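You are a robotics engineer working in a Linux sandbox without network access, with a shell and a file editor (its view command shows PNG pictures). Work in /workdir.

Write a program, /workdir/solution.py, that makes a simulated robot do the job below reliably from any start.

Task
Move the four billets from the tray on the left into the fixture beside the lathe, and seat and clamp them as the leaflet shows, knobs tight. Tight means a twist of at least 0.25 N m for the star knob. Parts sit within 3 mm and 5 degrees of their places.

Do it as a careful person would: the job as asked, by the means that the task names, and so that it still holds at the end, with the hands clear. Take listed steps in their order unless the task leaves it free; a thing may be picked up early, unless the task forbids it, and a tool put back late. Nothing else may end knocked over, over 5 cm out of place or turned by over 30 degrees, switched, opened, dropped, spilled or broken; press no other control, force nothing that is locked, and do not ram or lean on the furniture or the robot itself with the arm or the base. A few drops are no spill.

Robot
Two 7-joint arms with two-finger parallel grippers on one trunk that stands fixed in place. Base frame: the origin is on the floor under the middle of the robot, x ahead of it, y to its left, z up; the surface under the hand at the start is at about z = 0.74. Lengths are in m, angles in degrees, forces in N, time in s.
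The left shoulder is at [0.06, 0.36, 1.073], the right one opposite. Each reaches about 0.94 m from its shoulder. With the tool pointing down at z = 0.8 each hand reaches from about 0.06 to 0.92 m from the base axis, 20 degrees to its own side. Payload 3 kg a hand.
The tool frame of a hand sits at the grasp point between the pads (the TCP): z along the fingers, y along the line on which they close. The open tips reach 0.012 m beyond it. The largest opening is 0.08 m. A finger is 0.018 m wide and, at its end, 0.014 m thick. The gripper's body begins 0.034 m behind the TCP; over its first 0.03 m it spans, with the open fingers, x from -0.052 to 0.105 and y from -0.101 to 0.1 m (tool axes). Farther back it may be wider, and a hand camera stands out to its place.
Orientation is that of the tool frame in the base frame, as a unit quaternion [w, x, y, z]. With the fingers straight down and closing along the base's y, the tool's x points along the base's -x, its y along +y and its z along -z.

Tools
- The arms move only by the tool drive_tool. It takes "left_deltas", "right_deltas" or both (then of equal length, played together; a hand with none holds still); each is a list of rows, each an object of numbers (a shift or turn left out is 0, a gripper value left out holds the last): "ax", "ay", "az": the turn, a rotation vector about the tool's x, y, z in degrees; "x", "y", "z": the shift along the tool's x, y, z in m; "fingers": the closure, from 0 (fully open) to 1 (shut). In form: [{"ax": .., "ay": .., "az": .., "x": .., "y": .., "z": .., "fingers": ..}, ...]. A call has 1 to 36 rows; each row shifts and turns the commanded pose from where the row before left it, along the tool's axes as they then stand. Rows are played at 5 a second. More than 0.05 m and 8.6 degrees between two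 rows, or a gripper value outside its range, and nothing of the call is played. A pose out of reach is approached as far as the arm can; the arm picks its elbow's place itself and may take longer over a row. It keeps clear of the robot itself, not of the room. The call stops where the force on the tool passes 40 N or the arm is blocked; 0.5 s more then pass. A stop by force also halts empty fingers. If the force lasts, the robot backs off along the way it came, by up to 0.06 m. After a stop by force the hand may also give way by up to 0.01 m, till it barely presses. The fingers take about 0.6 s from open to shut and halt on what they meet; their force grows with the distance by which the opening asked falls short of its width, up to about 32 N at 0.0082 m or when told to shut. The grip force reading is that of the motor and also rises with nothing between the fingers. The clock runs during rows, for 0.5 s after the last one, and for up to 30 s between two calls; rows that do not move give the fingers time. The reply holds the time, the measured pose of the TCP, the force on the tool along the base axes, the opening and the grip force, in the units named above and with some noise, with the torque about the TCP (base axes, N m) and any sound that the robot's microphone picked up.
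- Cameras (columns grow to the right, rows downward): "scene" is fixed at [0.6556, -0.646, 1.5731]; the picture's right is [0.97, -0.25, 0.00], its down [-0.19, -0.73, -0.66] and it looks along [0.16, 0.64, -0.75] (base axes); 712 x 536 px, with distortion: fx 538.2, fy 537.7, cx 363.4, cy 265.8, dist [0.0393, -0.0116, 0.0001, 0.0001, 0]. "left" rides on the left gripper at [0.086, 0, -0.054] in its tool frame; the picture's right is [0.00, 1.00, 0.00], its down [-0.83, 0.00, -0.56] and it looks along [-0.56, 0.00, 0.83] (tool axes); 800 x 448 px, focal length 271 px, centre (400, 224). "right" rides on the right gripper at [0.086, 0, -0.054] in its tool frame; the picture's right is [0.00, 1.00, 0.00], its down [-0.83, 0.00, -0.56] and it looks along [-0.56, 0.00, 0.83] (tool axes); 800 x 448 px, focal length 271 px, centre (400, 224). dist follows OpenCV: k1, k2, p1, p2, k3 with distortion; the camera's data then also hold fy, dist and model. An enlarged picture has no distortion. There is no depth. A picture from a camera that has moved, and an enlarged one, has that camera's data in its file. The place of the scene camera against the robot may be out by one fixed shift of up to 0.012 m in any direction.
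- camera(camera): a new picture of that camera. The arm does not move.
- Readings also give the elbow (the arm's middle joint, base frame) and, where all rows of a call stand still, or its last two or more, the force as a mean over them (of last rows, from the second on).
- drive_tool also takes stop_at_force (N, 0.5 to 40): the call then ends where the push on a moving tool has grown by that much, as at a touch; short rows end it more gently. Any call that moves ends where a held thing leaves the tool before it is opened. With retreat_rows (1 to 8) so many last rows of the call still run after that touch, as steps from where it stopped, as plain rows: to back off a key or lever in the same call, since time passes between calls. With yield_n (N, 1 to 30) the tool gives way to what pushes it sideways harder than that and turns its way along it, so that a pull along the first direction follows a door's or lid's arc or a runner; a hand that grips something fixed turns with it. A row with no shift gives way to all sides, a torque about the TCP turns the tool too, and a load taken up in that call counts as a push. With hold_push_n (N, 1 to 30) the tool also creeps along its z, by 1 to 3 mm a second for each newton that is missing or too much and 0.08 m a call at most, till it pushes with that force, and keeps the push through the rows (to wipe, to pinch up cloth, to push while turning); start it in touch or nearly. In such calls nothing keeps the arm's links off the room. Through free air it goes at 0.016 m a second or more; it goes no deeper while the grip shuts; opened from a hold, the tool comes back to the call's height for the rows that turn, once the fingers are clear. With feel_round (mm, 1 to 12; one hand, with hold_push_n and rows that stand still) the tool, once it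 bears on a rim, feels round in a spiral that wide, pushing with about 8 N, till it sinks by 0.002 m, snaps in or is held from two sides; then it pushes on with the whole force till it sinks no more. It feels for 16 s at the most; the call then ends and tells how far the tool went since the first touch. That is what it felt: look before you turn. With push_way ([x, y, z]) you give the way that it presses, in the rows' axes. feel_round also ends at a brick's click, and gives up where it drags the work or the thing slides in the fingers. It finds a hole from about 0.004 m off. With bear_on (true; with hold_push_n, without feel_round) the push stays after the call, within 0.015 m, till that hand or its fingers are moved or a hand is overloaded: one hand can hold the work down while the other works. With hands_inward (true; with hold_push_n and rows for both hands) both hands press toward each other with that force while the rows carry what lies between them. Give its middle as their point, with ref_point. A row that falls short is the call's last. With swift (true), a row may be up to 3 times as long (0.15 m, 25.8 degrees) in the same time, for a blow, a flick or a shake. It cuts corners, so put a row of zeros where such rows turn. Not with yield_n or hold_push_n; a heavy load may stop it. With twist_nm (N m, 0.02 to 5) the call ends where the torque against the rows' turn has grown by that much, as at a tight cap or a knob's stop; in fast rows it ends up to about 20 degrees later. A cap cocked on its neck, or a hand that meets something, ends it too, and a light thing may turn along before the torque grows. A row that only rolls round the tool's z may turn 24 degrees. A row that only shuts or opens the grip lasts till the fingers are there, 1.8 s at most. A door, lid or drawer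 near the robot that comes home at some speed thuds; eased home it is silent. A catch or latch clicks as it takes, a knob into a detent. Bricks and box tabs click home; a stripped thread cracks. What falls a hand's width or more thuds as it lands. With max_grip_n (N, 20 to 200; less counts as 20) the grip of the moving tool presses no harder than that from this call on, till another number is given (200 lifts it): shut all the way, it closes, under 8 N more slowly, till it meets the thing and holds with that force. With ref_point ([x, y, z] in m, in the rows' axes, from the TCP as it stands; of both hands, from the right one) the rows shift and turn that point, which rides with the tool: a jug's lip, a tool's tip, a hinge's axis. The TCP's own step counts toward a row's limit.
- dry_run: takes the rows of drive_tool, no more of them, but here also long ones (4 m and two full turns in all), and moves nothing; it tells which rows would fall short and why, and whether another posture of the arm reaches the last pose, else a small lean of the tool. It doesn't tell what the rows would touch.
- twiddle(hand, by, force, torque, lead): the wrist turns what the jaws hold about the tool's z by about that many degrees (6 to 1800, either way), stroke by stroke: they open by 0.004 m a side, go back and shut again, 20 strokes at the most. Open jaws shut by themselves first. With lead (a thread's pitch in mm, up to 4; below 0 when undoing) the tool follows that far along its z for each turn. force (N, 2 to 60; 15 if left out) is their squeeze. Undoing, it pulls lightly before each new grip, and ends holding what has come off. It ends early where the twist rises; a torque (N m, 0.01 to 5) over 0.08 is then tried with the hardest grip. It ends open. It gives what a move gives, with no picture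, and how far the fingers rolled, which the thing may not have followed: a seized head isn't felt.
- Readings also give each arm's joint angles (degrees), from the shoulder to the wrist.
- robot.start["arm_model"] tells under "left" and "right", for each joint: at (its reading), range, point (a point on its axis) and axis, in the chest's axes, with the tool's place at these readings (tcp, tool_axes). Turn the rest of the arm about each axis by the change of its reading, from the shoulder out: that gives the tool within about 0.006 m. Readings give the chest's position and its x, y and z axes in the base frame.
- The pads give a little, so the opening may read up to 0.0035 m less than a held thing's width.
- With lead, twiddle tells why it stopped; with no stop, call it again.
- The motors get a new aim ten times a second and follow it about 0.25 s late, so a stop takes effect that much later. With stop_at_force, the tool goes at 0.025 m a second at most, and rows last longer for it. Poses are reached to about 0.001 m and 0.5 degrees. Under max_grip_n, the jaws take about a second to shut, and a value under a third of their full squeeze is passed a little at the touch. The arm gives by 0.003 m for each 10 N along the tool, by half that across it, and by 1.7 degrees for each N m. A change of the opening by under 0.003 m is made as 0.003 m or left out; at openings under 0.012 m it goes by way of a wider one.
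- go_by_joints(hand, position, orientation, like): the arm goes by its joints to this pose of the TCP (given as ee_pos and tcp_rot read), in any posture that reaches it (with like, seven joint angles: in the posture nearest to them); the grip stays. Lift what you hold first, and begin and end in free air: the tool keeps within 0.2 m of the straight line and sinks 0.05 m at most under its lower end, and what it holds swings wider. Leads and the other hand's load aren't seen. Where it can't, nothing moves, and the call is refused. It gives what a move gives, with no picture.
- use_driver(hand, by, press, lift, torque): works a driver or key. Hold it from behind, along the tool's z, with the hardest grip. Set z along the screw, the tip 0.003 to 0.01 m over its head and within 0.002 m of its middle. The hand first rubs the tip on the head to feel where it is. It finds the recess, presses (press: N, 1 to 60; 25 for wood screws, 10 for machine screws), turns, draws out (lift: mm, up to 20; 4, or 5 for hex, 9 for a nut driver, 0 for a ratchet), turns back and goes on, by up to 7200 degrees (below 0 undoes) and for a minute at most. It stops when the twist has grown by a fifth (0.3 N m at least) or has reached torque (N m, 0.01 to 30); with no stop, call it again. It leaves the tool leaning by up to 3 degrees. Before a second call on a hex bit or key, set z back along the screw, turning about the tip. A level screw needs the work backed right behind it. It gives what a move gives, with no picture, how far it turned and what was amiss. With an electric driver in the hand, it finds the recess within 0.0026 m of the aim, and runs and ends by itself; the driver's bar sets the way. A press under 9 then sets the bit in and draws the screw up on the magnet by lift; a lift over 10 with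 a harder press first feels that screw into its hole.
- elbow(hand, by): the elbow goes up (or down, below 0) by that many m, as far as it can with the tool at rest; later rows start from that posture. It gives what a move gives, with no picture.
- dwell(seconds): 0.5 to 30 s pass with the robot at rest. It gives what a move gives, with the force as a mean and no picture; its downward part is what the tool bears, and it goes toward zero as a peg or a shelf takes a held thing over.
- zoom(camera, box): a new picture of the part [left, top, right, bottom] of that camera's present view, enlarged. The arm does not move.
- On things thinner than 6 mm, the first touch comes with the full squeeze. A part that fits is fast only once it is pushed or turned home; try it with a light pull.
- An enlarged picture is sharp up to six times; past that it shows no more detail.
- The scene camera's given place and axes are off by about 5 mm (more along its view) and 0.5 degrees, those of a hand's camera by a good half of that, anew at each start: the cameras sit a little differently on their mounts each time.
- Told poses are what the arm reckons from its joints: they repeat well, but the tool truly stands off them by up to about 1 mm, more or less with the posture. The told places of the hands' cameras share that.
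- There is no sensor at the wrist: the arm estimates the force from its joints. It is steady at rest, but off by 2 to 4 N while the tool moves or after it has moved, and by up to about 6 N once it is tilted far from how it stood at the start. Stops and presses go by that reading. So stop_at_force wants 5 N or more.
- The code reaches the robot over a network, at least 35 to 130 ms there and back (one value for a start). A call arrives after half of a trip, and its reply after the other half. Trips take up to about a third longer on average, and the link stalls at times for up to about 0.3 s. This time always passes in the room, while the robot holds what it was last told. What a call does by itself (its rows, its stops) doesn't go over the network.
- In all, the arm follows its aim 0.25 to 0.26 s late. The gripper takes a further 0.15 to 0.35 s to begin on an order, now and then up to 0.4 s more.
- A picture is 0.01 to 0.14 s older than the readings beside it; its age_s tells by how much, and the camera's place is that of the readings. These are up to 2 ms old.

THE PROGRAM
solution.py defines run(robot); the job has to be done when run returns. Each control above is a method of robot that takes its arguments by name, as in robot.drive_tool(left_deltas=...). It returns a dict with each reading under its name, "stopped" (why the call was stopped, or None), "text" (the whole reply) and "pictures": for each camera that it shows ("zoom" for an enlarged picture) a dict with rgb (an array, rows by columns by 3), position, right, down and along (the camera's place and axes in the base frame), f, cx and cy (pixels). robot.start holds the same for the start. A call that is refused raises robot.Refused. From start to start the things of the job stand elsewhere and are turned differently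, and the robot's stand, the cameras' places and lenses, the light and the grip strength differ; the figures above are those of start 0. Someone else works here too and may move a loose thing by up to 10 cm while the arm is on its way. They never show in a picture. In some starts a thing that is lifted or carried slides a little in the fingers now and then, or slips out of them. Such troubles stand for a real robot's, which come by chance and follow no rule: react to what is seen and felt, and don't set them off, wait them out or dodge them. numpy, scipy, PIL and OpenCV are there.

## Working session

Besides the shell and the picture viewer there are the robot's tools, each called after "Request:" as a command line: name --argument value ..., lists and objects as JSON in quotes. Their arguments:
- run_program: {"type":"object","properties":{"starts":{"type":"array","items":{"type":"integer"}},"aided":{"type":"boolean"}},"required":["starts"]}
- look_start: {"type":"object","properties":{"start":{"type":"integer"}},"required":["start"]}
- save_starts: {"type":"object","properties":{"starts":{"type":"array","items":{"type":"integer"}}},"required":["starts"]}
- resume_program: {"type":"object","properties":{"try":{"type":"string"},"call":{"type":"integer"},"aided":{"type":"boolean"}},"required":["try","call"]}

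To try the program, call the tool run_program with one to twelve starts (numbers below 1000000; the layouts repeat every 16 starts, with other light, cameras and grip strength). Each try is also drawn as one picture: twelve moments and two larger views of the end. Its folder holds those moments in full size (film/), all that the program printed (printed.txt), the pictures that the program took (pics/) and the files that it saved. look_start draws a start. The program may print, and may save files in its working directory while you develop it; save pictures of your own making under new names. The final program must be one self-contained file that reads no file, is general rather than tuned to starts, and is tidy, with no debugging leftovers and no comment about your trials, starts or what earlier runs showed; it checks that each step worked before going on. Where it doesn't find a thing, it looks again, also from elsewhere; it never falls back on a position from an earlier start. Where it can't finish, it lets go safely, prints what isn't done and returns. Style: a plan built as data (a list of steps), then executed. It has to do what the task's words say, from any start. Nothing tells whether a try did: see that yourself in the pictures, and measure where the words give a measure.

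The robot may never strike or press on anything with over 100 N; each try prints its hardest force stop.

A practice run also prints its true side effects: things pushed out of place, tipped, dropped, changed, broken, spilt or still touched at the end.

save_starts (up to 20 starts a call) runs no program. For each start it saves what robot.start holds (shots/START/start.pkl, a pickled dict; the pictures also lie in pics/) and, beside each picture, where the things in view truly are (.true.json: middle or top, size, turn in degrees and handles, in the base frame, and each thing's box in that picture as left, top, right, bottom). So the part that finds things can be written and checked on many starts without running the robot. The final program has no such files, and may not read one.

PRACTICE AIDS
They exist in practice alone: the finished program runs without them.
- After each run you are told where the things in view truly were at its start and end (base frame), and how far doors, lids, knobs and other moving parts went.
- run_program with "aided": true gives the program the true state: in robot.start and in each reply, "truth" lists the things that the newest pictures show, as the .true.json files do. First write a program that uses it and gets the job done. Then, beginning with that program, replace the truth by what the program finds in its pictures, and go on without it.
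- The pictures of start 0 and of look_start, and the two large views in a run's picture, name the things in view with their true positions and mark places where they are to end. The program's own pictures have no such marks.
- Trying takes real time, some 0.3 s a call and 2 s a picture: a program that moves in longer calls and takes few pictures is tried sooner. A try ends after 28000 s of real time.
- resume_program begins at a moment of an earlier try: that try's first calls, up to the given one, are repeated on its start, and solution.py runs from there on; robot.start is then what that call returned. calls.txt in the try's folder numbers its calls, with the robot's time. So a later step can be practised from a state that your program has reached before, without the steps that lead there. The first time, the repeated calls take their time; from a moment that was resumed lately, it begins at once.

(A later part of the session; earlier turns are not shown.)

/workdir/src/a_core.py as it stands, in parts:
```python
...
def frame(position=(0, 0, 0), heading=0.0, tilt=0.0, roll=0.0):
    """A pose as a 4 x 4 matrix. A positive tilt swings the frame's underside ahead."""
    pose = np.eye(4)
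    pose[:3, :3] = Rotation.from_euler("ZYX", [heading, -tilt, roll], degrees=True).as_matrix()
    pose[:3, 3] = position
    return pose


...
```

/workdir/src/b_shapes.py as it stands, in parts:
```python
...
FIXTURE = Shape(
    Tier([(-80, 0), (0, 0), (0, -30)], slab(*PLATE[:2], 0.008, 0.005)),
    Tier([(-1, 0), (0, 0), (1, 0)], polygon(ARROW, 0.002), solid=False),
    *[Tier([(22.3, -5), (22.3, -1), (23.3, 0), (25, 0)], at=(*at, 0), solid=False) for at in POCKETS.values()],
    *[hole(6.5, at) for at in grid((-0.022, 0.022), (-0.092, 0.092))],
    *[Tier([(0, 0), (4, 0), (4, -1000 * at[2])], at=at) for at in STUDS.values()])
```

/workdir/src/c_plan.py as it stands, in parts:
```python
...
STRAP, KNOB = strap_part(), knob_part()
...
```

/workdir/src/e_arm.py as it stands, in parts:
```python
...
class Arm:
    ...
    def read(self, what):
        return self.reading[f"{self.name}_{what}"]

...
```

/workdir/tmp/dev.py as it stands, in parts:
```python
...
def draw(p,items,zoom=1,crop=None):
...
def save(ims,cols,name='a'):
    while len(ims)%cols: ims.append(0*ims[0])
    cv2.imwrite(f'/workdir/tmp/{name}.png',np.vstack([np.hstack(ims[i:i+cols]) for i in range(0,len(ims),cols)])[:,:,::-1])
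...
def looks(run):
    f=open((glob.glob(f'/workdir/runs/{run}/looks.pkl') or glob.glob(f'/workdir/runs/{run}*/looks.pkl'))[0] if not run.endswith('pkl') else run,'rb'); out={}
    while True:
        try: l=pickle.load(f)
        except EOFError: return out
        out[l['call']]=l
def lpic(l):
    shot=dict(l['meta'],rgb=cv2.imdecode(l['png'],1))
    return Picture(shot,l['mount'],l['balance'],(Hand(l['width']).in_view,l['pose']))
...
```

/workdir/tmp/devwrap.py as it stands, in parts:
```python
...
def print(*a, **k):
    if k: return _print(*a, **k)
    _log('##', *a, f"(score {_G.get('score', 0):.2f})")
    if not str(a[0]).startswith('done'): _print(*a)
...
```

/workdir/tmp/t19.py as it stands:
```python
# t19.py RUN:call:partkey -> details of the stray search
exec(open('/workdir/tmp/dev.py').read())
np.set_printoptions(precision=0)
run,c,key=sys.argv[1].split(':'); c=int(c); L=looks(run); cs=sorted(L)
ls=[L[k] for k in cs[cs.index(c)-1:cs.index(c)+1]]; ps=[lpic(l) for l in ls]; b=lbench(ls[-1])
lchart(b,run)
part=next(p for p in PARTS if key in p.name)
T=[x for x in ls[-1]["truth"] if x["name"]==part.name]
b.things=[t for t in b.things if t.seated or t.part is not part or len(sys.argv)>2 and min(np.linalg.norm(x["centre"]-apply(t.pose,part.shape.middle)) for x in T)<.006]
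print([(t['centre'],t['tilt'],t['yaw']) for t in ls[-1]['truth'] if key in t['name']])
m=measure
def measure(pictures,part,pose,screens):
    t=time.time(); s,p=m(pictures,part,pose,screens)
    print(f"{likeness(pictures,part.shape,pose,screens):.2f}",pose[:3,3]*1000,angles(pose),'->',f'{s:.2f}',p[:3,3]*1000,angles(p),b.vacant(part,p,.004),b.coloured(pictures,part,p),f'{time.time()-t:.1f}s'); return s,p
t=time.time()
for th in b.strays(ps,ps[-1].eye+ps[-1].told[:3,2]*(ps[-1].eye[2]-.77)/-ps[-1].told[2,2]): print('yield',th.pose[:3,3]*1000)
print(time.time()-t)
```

```bash
cd /workdir; sed -n 128,160p runs/042_start8/trace.txt | grep -v "afresh\|SOUND\|^chest\|^left j\|^right j\|heard\|feel" | cut -c1-170; python - <<'E'
exec(open('/workdir/tmp/dev.py').read())
L=looks('042_start8'); cs=[c for c in sorted(L) if 340<c<395][:12]; print(cs)
ims=[]
for c in cs:
    l=L[c]; p=lpic(l); T=[t for t in l['truth'] if 'knob' in t['name'] and t['centre'][2]>.77]
    pose=frame(T[0]['centre']) if T else frame((.78,-.05,.78))
    im=draw(p,[(KNOB.shape,pose,[(FIXTURE.solids*100,frame())])][:1],2,(320,260)); ims.append(im); print(c,[(t['centre'],t['tilt']) for t in T])
save(ims,4)
E
```

```text
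[337 586s 798r]   on True star knob 0.87 [ 619.5 -179.8  766.3] [100.7   0.   -0. ] lean 0 err [-0.5 -0.8 -0.2] ttilt 0
[342 595s 804r]   took True 0.0374 28.0
[343 600s 813r] DROP star knob [754.8 -13.3 901.6] [59.9 -0.   0. ]
[343 600s 813r] ## seat the left star knob: the right arm dropped it on purpose (score 0.87)
[350 618s 828r] stock True missing [('star knob', 1)]
[354 630s 848r] stock True missing [('star knob', 1)]
[359 650s 879r] stock True missing [('star knob', 1)]
[364 665s 895r] stock True missing [('star knob', 1)]
[364 665s 930r] MOVE right star knob final 0.71 w38 lean 0>0 pick [ 679.4 -375.6  759.5] [22.6  8.   0. ] sl 199 put [779.9  -0.8 867.1] [59.9  8.   0. ] sl 26
[367 683s 944r]   on True star knob 0.87 [ 680.2 -374.9  766.1] [52.1 -0.   0. ] lean 0 err [ 0.2  0.1 -0.4] ttilt 0
[372 691s 949r]   took True 0.0374 28.0
[373 697s 958r] DROP star knob [767.9 -45.7 890.1] [55.4 -0.   0. ]
[373 697s 958r] ## seat the left star knob: the right arm dropped it on purpose (score 0.87)
[380 713s 967r] stock True missing [('star knob', 2)]
[381 735s 1033r]   stray 0.76 [820.  -57.  774.3] [ 157.3   -4.4 -173.1]
[382 735s 1038r]   seen False star knob 0.79 [819.9 -59.5 774.1] [ 154.8   -7.6 -166.3] lean 164 err [-0.3 -0.9 -0.9] ttilt 164
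[383 738s 1040r]   stray 0.76 [820.1 -56.6 773.6] [-144.1    4.  -173. ]
[384 738s 1046r]   seen False star knob 0.80 [820.  -59.5 774.1] [-147.     7.7 -166.4] lean 164 err [-0.3 -0.9 -0.9] ttilt 164
[385 741s 1047r]   stray 0.76 [820.2 -56.6 773.3] [-145.2    4.  -173.1]
[386 741s 1055r]   seen False star knob 0.79 [819.7 -59.6 774.6] [-147.3    7.9 -166.5] lean 164 err [-0.5 -1.  -0.4] ttilt 164
[387 744s 1056r]   stray 0.76 [820.2 -57.2 774. ] [-140.1    4.  -172.7]
[388 744s 1063r]   seen False star knob 0.79 [819.9 -59.6 774.3] [-147.4    7.8 -166.3] lean 164 err [-0.3 -0.9 -0.7] ttilt 164
[392 754s 1072r] stock True missing [('star knob', 2)]
[397 771s 1092r] stock True missing [('star knob', 2)]
[402 784s 1107r] stock True missing [('star knob', 2)]
[402 784s 1154r] ## seat the left star knob: no star knob is to be seen (score 0.43)
[408 817s 1173r] stock True missing [('star knob', 2)]
[412 843s 1229r] stock True missing [('star knob', 2)]
[417 856s 1242r] stock True missing [('star knob', 2)]
[348, 350, 352, 354, 357, 359, 362, 364, 367, 378, 380, 382]
348 [([0.745, -0.06, 0.789], 162)]
350 [([0.745, -0.06, 0.789], 162)]
352 [([0.745, -0.06, 0.789], 162)]
354 [([0.745, -0.06, 0.789], 162)]
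357 [([0.745, -0.06, 0.789], 162)]
359 [([0.745, -0.06, 0.789], 162)]
362 [([0.745, -0.06, 0.789], 162)]
364 [([0.745, -0.06, 0.789], 162)]
367 [([0.745, -0.06, 0.789], 162)]
378 [([0.738, -0.052, 0.783], 180), ([0.82, -0.055, 0.788], 164)]
380 [([0.738, -0.052, 0.783], 180), ([0.82, -0.055, 0.788], 164)]
382 [([0.738, -0.052, 0.783], 180), ([0.82, -0.055, 0.788], 164)]
```

View /workdir/tmp/a.png

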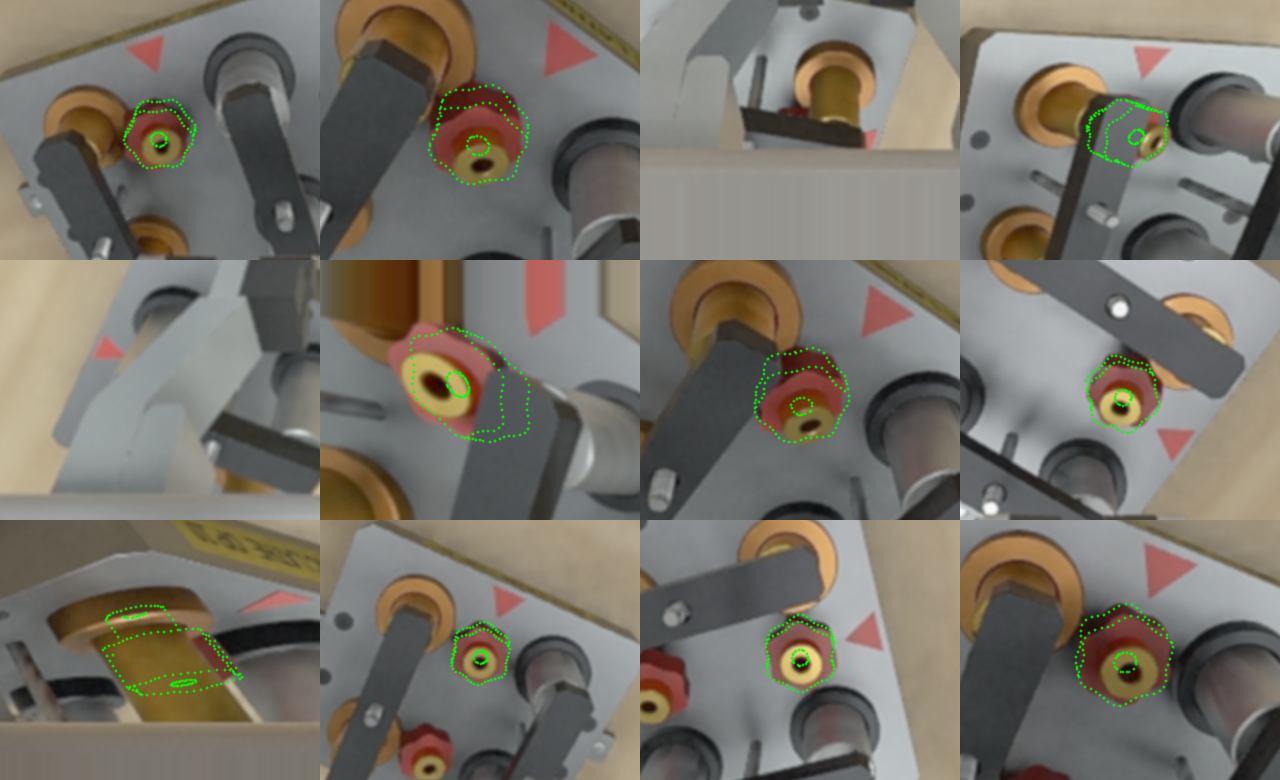

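```bash
cd /workdir; for a in 042_start8:350:knob 042_start8:380:knob 042_start5:371:knob; do python tmp/t19.py $a keep | grep "yield\|^\[\|^[0-9.]*$" | uniq | head -9 | cut -c1-150; done;  echo; sed -n '/DROP long/,$p' runs/042_start4/trace.txt | grep -v "SOUND\|^chest\|^left j\|^right j\|heard\|feel\|stray\|stock" | head -42| cut -c1-200
```

```text
[([0.745, -0.06, 0.789], 162, 33.0), ([0.68, -0.375, 0.753], 0, -113.0)]
yield [744. -65. 775.]
yield [744. -61. 772.]
17.035745859146118
[([0.738, -0.052, 0.783], 180, 28.0), ([0.82, -0.055, 0.788], 164, -102.0)]
yield [737. -53. 769.]
yield [737. -53. 770.]
yield [737. -53. 769.]
yield [820. -60. 774.]
yield [820. -57. 774.]
yield [820. -57. 773.]
yield [820. -57. 774.]
yield [736. -49. 772.]
[([0.608, -0.134, 0.753], 180, -81.0), ([0.764, -0.217, 0.762], 142, -133.0)]
yield [ 608. -135.  739.]
yield [ 769. -224.  750.]
yield [ 768. -225.  749.]
yield [ 769. -226.  750.]
yield [ 769. -225.  750.]
yield [ 769. -224.  750.]
yield [ 769. -225.  750.]
yield [ 764. -217.  763.]

[132 268s 350r] DROP long aluminium billet [759.3 229.3 917.1] [-15.  -0.   0.]
[132 268s 350r] ## seat the far left long aluminium billet: the left arm dropped it on purpose (score 0.73)
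[141 304s 398r]   seen True long aluminium billet 0.69 [698.3 295.6 760.7] [-173.6   88.8  135.7] lean 91 err [-0.2 -0.5 -0.7] ttilt 90
[143 307s 401r]   seen True long aluminium billet 0.68 [720.9 383.2 762.5] [ 21.6  76.8 -87.2] lean 89 err [-0.6 -1.   0. ] ttilt 90
[150 381s 530r]   seen True strap clamp 0.76 [ 812.6 -381.6  768.2] [143.6   0.7   1.6] lean 2 err [-0.6  0.3  0.5] ttilt 0
[150 381s 570r] MOVE left long aluminium billet relay 0.02 w75 lean 91>90 pick [736.4 349.  762. ] [-155.7   -4.    -0.6] sl 132 put [659.1 111.2 759. ] [-90.  -4.  -0.] sl 143
[155 427s 599r]   on True long aluminium billet 0.87 [752.1 314.7 762.3] [-155.   -59.6  -89.2] lean 90 err [-0.4 -1.1  0. ] ttilt 90
[159 434s 606r]   took True 0.0752 25.0
[161 440s 623r]   hold 0.79 loc [0. 0. 0.] shift [-0.6 -0.4 -0.2] turn [-0.3  0.   0.4] err [-1.3 -0.5 -0.3] ttilt 90
[167 446s 634r]   ease True probes 0 left [-0.4 -0.1  0.2] cmd [0. 0. 0.]
[169 449s 637r] MOVE left long aluminium billet relay 0.07 w36 lean 90>0 pick [632.1 111.2 761.3] [ 0. 30.  0.] sl 237 put [659.1 106.8 805.6] [-90. -60.   0.] sl 43
[172 455s 642r]   on False long aluminium billet 0.26 [618.7  87.1 759.8] [-177.3   79.9 -158.8] lean 99 err [-7.6 18.3  8. ] ttilt 90
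[172 455s 642r] ## seat the far left long aluminium billet: the long aluminium billet is not where it should be (score 0.26)
[190 558s 824r]   seen True long aluminium billet 0.66 [621.   83.7 758. ] [-89.5  81.4  89. ] lean 90 err [-1.5 -0.7 -0.1] ttilt 90
[190 558s 825r] MOVE right long aluminium billet relay 0.07 w36 lean 90>0 pick [631.5  83.6 762.3] [-0.5 29.8 -0. ] sl 133 put [635.1 -64.5 805.6] [ 90. -60.   0.] sl 34
[194 573s 838r]   on True long aluminium billet 0.66 [621.2  84.5 757.9] [-87.   89.8  86.5] lean 90 err [-1.3  0.1 -0.1] ttilt 90
[199 580s 844r]   took True 0.0356 25.0
[200 586s 851r]    stop drive_tool stopped in row 22 (right hand): the held thing left the tool; the commanded pose is now the measured one
[200 586s 851r]    afresh [-0.7 25.8 -0.2] [ 11.9 -14.7  -9.3]
[200 586s 851r] ## seat the far left long aluminium billet: the right arm stopped in row 22 (right hand): the held thing left the tool; the commanded pose is now the measured one (score 0.66)
[221 703s 1407r] MOVE left long aluminium billet relay 0.01 w36 lean 91>0 pick [706.6 289.1 765.3] [-37.9  28.9  -0. ] sl 207 put [638.9  11.3 805.4] [-120.  -62.    0.] sl 83
[225 745s 1438r]   on False long aluminium billet 0.00 [690.3 287.6 760.7] [ 142.1   89.1 -180. ] lean 91 err [-8.2 -8.5 -0.7] ttilt 90
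[225 745s 1438r] ## seat the far left long aluminium billet: the long aluminium billet is not where it should be (score 0.00)
[233 779s 1509r]   seen True long aluminium billet 0.70 [757.3 249.5 762.1] [117.2  89.2  24.9] lean 89 err [-0.2 -0.4 -0.3] ttilt 90
[240 852s 1818r]   seen True strap clamp 0.76 [ 812.4 -381.5  767.8] [143.5   0.    0. ] lean 0 err [-0.6  0.5  0.1] ttilt 0
[250 911s 2524r] MOVE left long aluminium billet relay 0.01 w36 lean 91>0 pick [706.5 289.1 765.7] [-37.9  28.7   0. ] sl 207 put [638.9  11.3 805.4] [-120.  -62.    0.] sl 83
[254 952s 2538r]   on False long aluminium billet 0.00 [690.2 287.6 761.2] [142.1  89.3 180. ] lean 91 err [-8.2 -8.4 -0.3] ttilt 90
[254 952s 2538r] ## seat the far left long aluminium billet: the long aluminium billet is not where it should be (score 0.00)
[262 988s 2611r]   seen True long aluminium billet 0.66 [697.4 295.8 762.4] [-132.2   88.8   94.4] lean 90 err [-0.9 -0.1  0.5] ttilt 90
[277 1088s 3167r] MOVE left long aluminium billet relay 0.01 w36 lean 90>0 pick [705.9 289.3 766.8] [-37.7  28.1   0. ] sl 208 put [638.9  11.3 805.4] [-120.  -62.    0.] sl 83
[281 1130s 3183r]   on False long aluminium billet 0.00 [689.4 287.8 762.4] [142.3  89.9 180. ] lean 90 err [-8.9 -8.1  0.5] ttilt 90
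[281 1130s 3183r] ## seat the far left long aluminium billet: the long aluminium billet is not where it should be (score 0.00)
[289 1162s 3234r]   seen True long aluminium billet 0.64 [698.3 295.6 760.7] [-130.2   73.6   92.5] lean 91 err [-0.1 -0.3 -0.8] ttilt 90
[290 1184s 3286r]    afresh [-1.5  3.7  5.4] [ 0.1 -0.1  0.3]
[291 1185s 3286r]    afresh [-1.5  3.3  5.5] [ 0.1 -0.2  0.3]
[291 1185s 3286r] ## seat the far left long aluminium billet: the left arm fell short (score 0.42)
[293 1188s 3288r]    afresh [ 260.  -335.3 -123.9] [  2.    9.7 -20.5]
[300 1217s 3326r]   seen True long aluminium billet 0.71 [757.3 249.7 762.3] [-128.6   73.4  -89.2] lean 90 err [-0.3 -0.3  0.1] ttilt 90
[307 1287s 3571r]   seen True strap clamp 0.77 [ 812.1 -382.   768.8] [143.5   0.8  -2.7] lean 3 err [-0.7  0.4  1.1] ttilt 0
[319 1354s 3700r]   seen False long aluminium billet 0.50 [ 947.9 -157.2  796.2] [110.3  78.1 -35.7] lean 80 err [ 230.  -394.7   27.9] ttilt 90
[319 1354s 3767r] MOVE left long aluminium billet relay 0.01 w36 lean 90>0 pick [706.5 289.2 766.4] [-37.8  28.2   0. ] sl 207 put [638.9  11.3 805.4] [-120.  -62.    0.] sl 83
[323 1396s 3781r]   on False long aluminium billet 0.00 [690.1 287.7 762. ] [142.2  89.8 180. ] lean 90 err [-8.3 -8.3  0.1] ttilt 90
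```

```bash
cd /workdir; F='SOUND\|^chest\|^left j\|^right j\|heard\|stray\|stock\|afresh\|ease True\|is_at True\|took True'; sed -n '/DROP strap/,$p' runs/042_start9/trace.txt | grep -v "$F" | head -32| cut -c1-190; echo;  sed -n '/done: seat the far left long/,/done: seat the near left long/p' runs/042_start11/trace.txt | grep -v "$F\|feel" | head -50| cut -c1-190
```

```text
[286 514s 738r] DROP strap clamp [ 713.1 -168.5  860.5] [ 0.6 -0.   0. ]
[286 514s 738r] ## seat the left strap clamp: the right arm dropped it on purpose (score 0.89)
[295 548s 783r]   seen True star knob 0.83 [ 650.6 -264.5  767. ] [7.9 0.  0. ] lean 0 
[297 580s 893r]   seen True strap clamp 0.87 [ 718.8 -245.4  739.5] [165.3   0.  180. ] lean 180 
[297 580s 906r] MOVE right strap clamp final 0.07 w24 lean 0>0 pick [ 813.  -281.8  762. ] [1.3 8.  0. ] sl 67 put [780.3  -0.9 835.7] [0.1 8.  0. ] sl 26
[300 590s 914r]   on True strap clamp 0.87 [ 812.8 -283.9  769.3] [ 4.7 -0.   0. ] lean 0 
[304 595s 918r]   feel 10 left [-0.4  0.1  0.3] F [-0.7 -1.3  0. ]
[306 598s 923r]    stop drive_tool stopped in row 5 (right hand): the held thing left the tool; the commanded pose is now the measured one
[306 598s 923r] ## seat the left strap clamp: the right arm stopped in row 5 (right hand): the held thing left the tool; the commanded pose is now the measured one (score 0.87)
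[315 650s 1064r]   seen True strap clamp 0.80 [ 811.  -284.8  768.9] [33.5 -0.2 -0.6] lean 1 
[315 650s 1076r] MOVE right strap clamp final 0.05 w24 lean 1>0 pick [ 811.  -284.8  763.9] [33.7 17.8 -0.6] sl 91 put [780.3  -0.9 835.7] [ 0.1 18.   0. ] sl 53
[318 658s 1083r]   on True strap clamp 0.87 [ 810.8 -284.5  769.4] [33.5 -0.2 -0. ] lean 0 
[322 664s 1087r]    stop drive_tool stopped in row 7 (right hand): the force on the tool changed by as much as was asked; the commanded pose now lies on the row's line, as far along as t
[322 664s 1087r]   feel 10 left [ 0.8 -0.7  5.9] F [-2.5 -0.1  1.1]
[322 664s 1087r] ## seat the left strap clamp: the hand met something on its way to the strap clamp (score 0.87)
[330 714s 1229r]   seen True strap clamp 0.80 [ 811.1 -284.6  768.8] [33.5 -0.1 -0.2] lean 0 
[330 714s 1241r] MOVE right strap clamp relay 0.02 w24 lean 180>90 pick [ 738.1 -250.4  758.5] [-14.7  30.    0. ] sl 176 put [632.4 188.7 786. ] [-180.  -60.    0.] sl 87
[333 724s 1247r]   on True strap clamp 0.75 [ 719.2 -245.5  739.5] [-14.8  -0.3 179.7] lean 180 
[337 730s 1251r]   feel 10 left [ 0.6  0.1 -0.1] F [-1.8 -0.5  0.1]
[342 742s 1268r]   hold 0.48 loc [-0.3  0.4  1.5] shift [0.  0.4 1. ] turn [ 0.  -0.8  0.6] err [ 1.1 -0.5 -1.1] ttilt 90
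[350 751s 1278r] MOVE left strap clamp final 0.33 w24 lean 90>0 pick [646.4 188.7 804. ] [ -0. -46.  -0.] sl 24 put [780.7  -1.3 836.5] [-0. 44.  0.] sl 95
[353 762s 1288r] ## seat the left strap clamp: the left arm has no free way (score 0.48)
[359 806s 1447r]   seen True strap clamp 0.86 [653.3 189.3 803.9] [137.1  89.8  40.7] lean 90 err [ 2.6 -1.3 -0.1] ttilt 90
[359 806s 1448r] MOVE left strap clamp final 0.31 w24 lean 90>0 pick [648.3 189.5 803.9] [ -2.3 -45.9  -0.2] sl 21 put [780.7  -1.3 836.5] [-0. 44.  0.] sl 95
[360 808s 1450r] ## seat the left strap clamp: the left arm has no free way (score 0.86)
[368 853s 1576r]   seen True strap clamp 0.82 [653.4 189.2 803.6] [111.4  89.5  67.7] lean 90 err [ 2.7 -1.7 -0.4] ttilt 90
[368 853s 1577r] MOVE left strap clamp final 0.32 w24 lean 90>0 pick [648.4 189.3 803.6] [ -1.3 -45.8  -0.7] sl 22 put [780.7  -1.3 836.5] [-0. 44.  0.] sl 95
[369 856s 1579r] ## seat the left strap clamp: the left arm has no free way (score 0.82)
[377 901s 1733r]   seen True strap clamp 0.86 [653.4 189.1 803.9] [128.8  89.7  47.5] lean 90 err [ 2.7 -1.3 -0.1] ttilt 90
[377 901s 1734r] MOVE left strap clamp final 0.31 w24 lean 90>0 pick [648.5 189.5 803.9] [ -3.9 -45.8  -0.3] sl 21 put [780.7  -1.3 836.5] [-0. 44.  0.] sl 95
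[378 904s 1736r] ## seat the left strap clamp: the left arm has no free way (score 0.86)
[386 950s 1891r]   seen True strap clamp 0.82 [653.3 189.2 802.8] [83.2 89.8 94.1] lean 90 err [ 2.6 -1.3 -1.2] ttilt 90

[295 768s 1160r] ## done: seat the far left long aluminium billet (score 0.80)
[295 768s 1160r] MOVE right long aluminium billet final 0.18 w36 lean 90>0 pick [627.9 183.8 758.4] [-0.6 28.3  0. ] sl 65 put [731.1  -0.6 817.7] [134.8 -62.    0. ] sl 59
[299 783s 1174r]   on True long aluminium billet 0.71 [618.3 183.9 758. ] [ 103.1   89.8 -104.1] lean 90 err [-1.2 -0.7  0. ] ttilt 90
[306 799s 1192r]   hold 0.97 loc [0.1 0.3 1.2] shift [ 1.7  0.1 -1.2] turn [ 0.1 -3.8  0.2] err [-2.6  1.8  0.3] ttilt 1
[306 799s 1192r] ## seat the near left long aluminium billet: the long aluminium billet has slid too far in the jaws (score 0.97)
[319 853s 1267r]   seen True long aluminium billet 0.66 [658.6  75.3 758.1] [-6.9 89.2 96.2] lean 90 err [ 0.  -0.2  0.1] ttilt 90
[319 853s 1268r] MOVE right long aluminium billet final 0.18 w36 lean 90>0 pick [658.7  83.3 758.1] [89.3 28.1  0. ] sl 96 put [731.1  -0.6 817.7] [134.8 -62.    0. ] sl 59
[323 867s 1279r]   on True long aluminium billet 0.80 [657.1  74.  757.6] [169.8  89.  -80.6] lean 90 err [-1.4 -1.5 -0.5] ttilt 90
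[330 881s 1297r]   hold 0.96 loc [0.1 0.2 1.5] shift [ 2.3  0.4 -2.1] turn [-0.1 -5.7 -0.2] err [-2.9  2.6 -0.2] ttilt 0
[330 881s 1297r] ## seat the near left long aluminium billet: the long aluminium billet has slid too far in the jaws (score 0.96)
[344 937s 1437r]   seen False long aluminium billet 0.38 [754.2 -80.5 811.5] [-175.1   67.2   -4.7] lean 67 err [-109.4  -80.4    8.1] ttilt 0
[358 1013s 1702r] ## seat the near left long aluminium billet: no long aluminium billet is to be seen (score 0.39)
[366 1076s 1798r]   seen True long aluminium billet 0.66 [661.4  74.9 757.7] [ 2.9 89.3 87.2] lean 90 err [ 0.4 -0.6 -0.3] ttilt 90
[366 1076s 1798r] MOVE right long aluminium billet final 0.16 w36 lean 90>0 pick [661.4  82.9 757.7] [90.1 28.  -0. ] sl 93 put [731.1  -0.6 817.7] [134.8 -62.    0. ] sl 59
[370 1091s 1809r]   on True long aluminium billet 0.81 [659.8  74.  756.7] [ 1.3 86.7 88.6] lean 90 err [-1.2 -1.5 -1.3] ttilt 90
[374 1098s 1817r]    stop drive_tool stopped in row 7 (right hand): the held thing left the tool; the commanded pose is now the measured one
[374 1098s 1817r] ## seat the near left long aluminium billet: the right arm stopped in row 7 (right hand): the held thing left the tool; the commanded pose is now the measured one (score 0.
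[396 1229s 2444r] ## seat the near left long aluminium billet: no long aluminium billet is to be seen (score 0.53)
[404 1309s 2620r]   seen True long aluminium billet 0.62 [672.2  48.2 757.7] [-166.5   89.  -113.1] lean 90 err [ 0.4 -0.8 -0. ] ttilt 90
[404 1309s 2622r] MOVE left long aluminium billet final 0.18 w36 lean 90>0 pick [683.3 114.3 758.2] [-99.6  29.6   0. ] sl 135 put [732.2  -0.9 819. ] [-149.9  -60.     0. ] sl 98
[407 1317s 2628r]   on True long aluminium billet 0.79 [685.  121.9 758.6] [  39.7   89.9 -139.3] lean 90 err [ 0.7 -1.1  0.6] ttilt 90
[414 1331s 2639r]   hold 0.96 loc [0.3 0.  0.1] shift [0.5 1.2 0.7] turn [0.1 9.  0.1] err [-1.5 -1.7 -0.6] ttilt 168
[443 1355s 2667r]   ease False probes 13 left [-1.3 -1.7 26.5] cmd [ 0.5 -2.3 23.8]
[446 1358s 2672r]   hold 0.96 loc [0.2 0.2 0.2] shift [-0.2 -0.2 -0.3] turn [-0.3 -3.  -0.4] err [-4.4 -2.9 -0.2] ttilt 175
[475 1382s 2703r]   ease False probes 13 left [ 0.4 -1.1 26.8] cmd [ 0.4 -2.5 23.8]
[478 1386s 2708r]   hold 0.96 loc [ 0.1 -0.   0.3] shift [ 0.3  0.1 -0.1] turn [-0.2  0.  -0.2] err [-4.6 -2.4 -0.3] ttilt 172
[507 1410s 2739r]   ease False probes 13 left [ 0.5 -1.5 26.6] cmd [ 0.6 -2.8 24. ]
[508 1411s 2740r] ## seat the near left long aluminium billet: the long aluminium billet does not go in (score 0.96)
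[511 1420s 2749r]    stop drive_tool stopped in row 5 (left hand): the force on the tool changed by as much as was asked; the commanded pose now lies on the row's line, as far along as th
[521 1468s 2877r]   seen True long aluminium billet 0.80 [657.3 191.4 814.9] [0. 0. 0.] lean 0 err [ 0.3 -0.6  0.4] ttilt 180
[521 1468s 2878r] MOVE left long aluminium billet final 0.82 w36 lean 0>0 pick [657.3 191.4 806.9] [-75.   0.   0.] sl 184 put [732.2  -0.9 819. ] [-44.9   0.    0. ] sl 43
[524 1475s 2883r]   on True long aluminium billet 0.64 [657.4 191.1 815.1] [-75.   0.   0.] lean 0 err [ 0.4 -0.9  0.6] ttilt 180
[531 1488s 2893r]   hold 0.77 loc [ 0.2 -0.   0.1] shift [ 0.4 -0.4  0.1] turn [-0.1  0.  -0. ] err [ 0.7 -0.4  0.1] ttilt 180
[550 1505s 2910r]   on True long aluminium billet 0.81 [732.   -0.9 826.9] [0.1 0.  0. ] lean 0 
[550 1505s 2910r] ## done: seat the near left long aluminium billet (score 0.81)
```

```bash
cd /workdir; ls; ls src tmp; wc -l src/*.py; cat build.sh
```

```text
build.sh
pics
runs
shots
solution.py
src
start0
tmp
src:
a_core.py
b_shapes.py
c_plan.py
d_vision.py
e_arm.py
f_bench.py
g_moves.py
h_job.py

tmp:
a.png
b.png
base0.py
cal0.pkl
chart32.pkl
chart32.png
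chart33.pkl
chart33.png
chart35.pkl
chart35.png
chart38.pkl
chart38.png
chart41.pkl
chart41.png
chart44.pkl
chart44.png
col.pkl
dev.py
devwrap.py
drop.py
drops.py
e1.py
e2.py
ed.py
exp1.py
exp10.py
exp11.py
exp2.py
exp3.py
exp4.py
exp5.py
exp6.py
exp7.py
exp8.py
exp9.py
exp_base.py
fit.py
fit2.py
h.py
kin.py
m0.png
m1.png
m16.pkl
m2.png
m3.png
mkdrop.sh
mkres.py
mounts.pkl
o.png
o1.txt
o2.txt
old_c_arm.py
ortho.py
smoke.py
sol_033_dev.py
src_033
src_037pre
src_041pre
t1.py
t10.py
t11.py
t12.py
t13.py
t14.py
t15.py
t16.py
t17.py
t18.py
t19.py
t2.py
t20.py
t21.py
t22.py
t23.py
t24.py
t25.py
t26.py
t3.py
t4.py
t5.py
t6.py
t7.py
t8.py
t9.py
v1.py
v10.py
v11.py
v2.py
v3.py
v4.py
v5.py
v6.py
v7.py
v8.py
v9.py
x1.py
x2.py
x3.py
x4.py
x5.py
x6.py
   94 src/a_core.py
  151 src/b_shapes.py
  122 src/c_plan.py
  170 src/d_vision.py
  203 src/e_arm.py
  286 src/f_bench.py
  141 src/g_moves.py
  360 src/h_job.py
 1527 total
#!/bin/bash
# build.sh [dev]  -> solution.py
cd /workdir
cat src/?_*.py > solution.py
if [ "$1" = dev ]; then cat tmp/devwrap.py >> solution.py; fi
python -c "import ast;ast.parse(open('solution.py').read())"; wc -l solution.py
```

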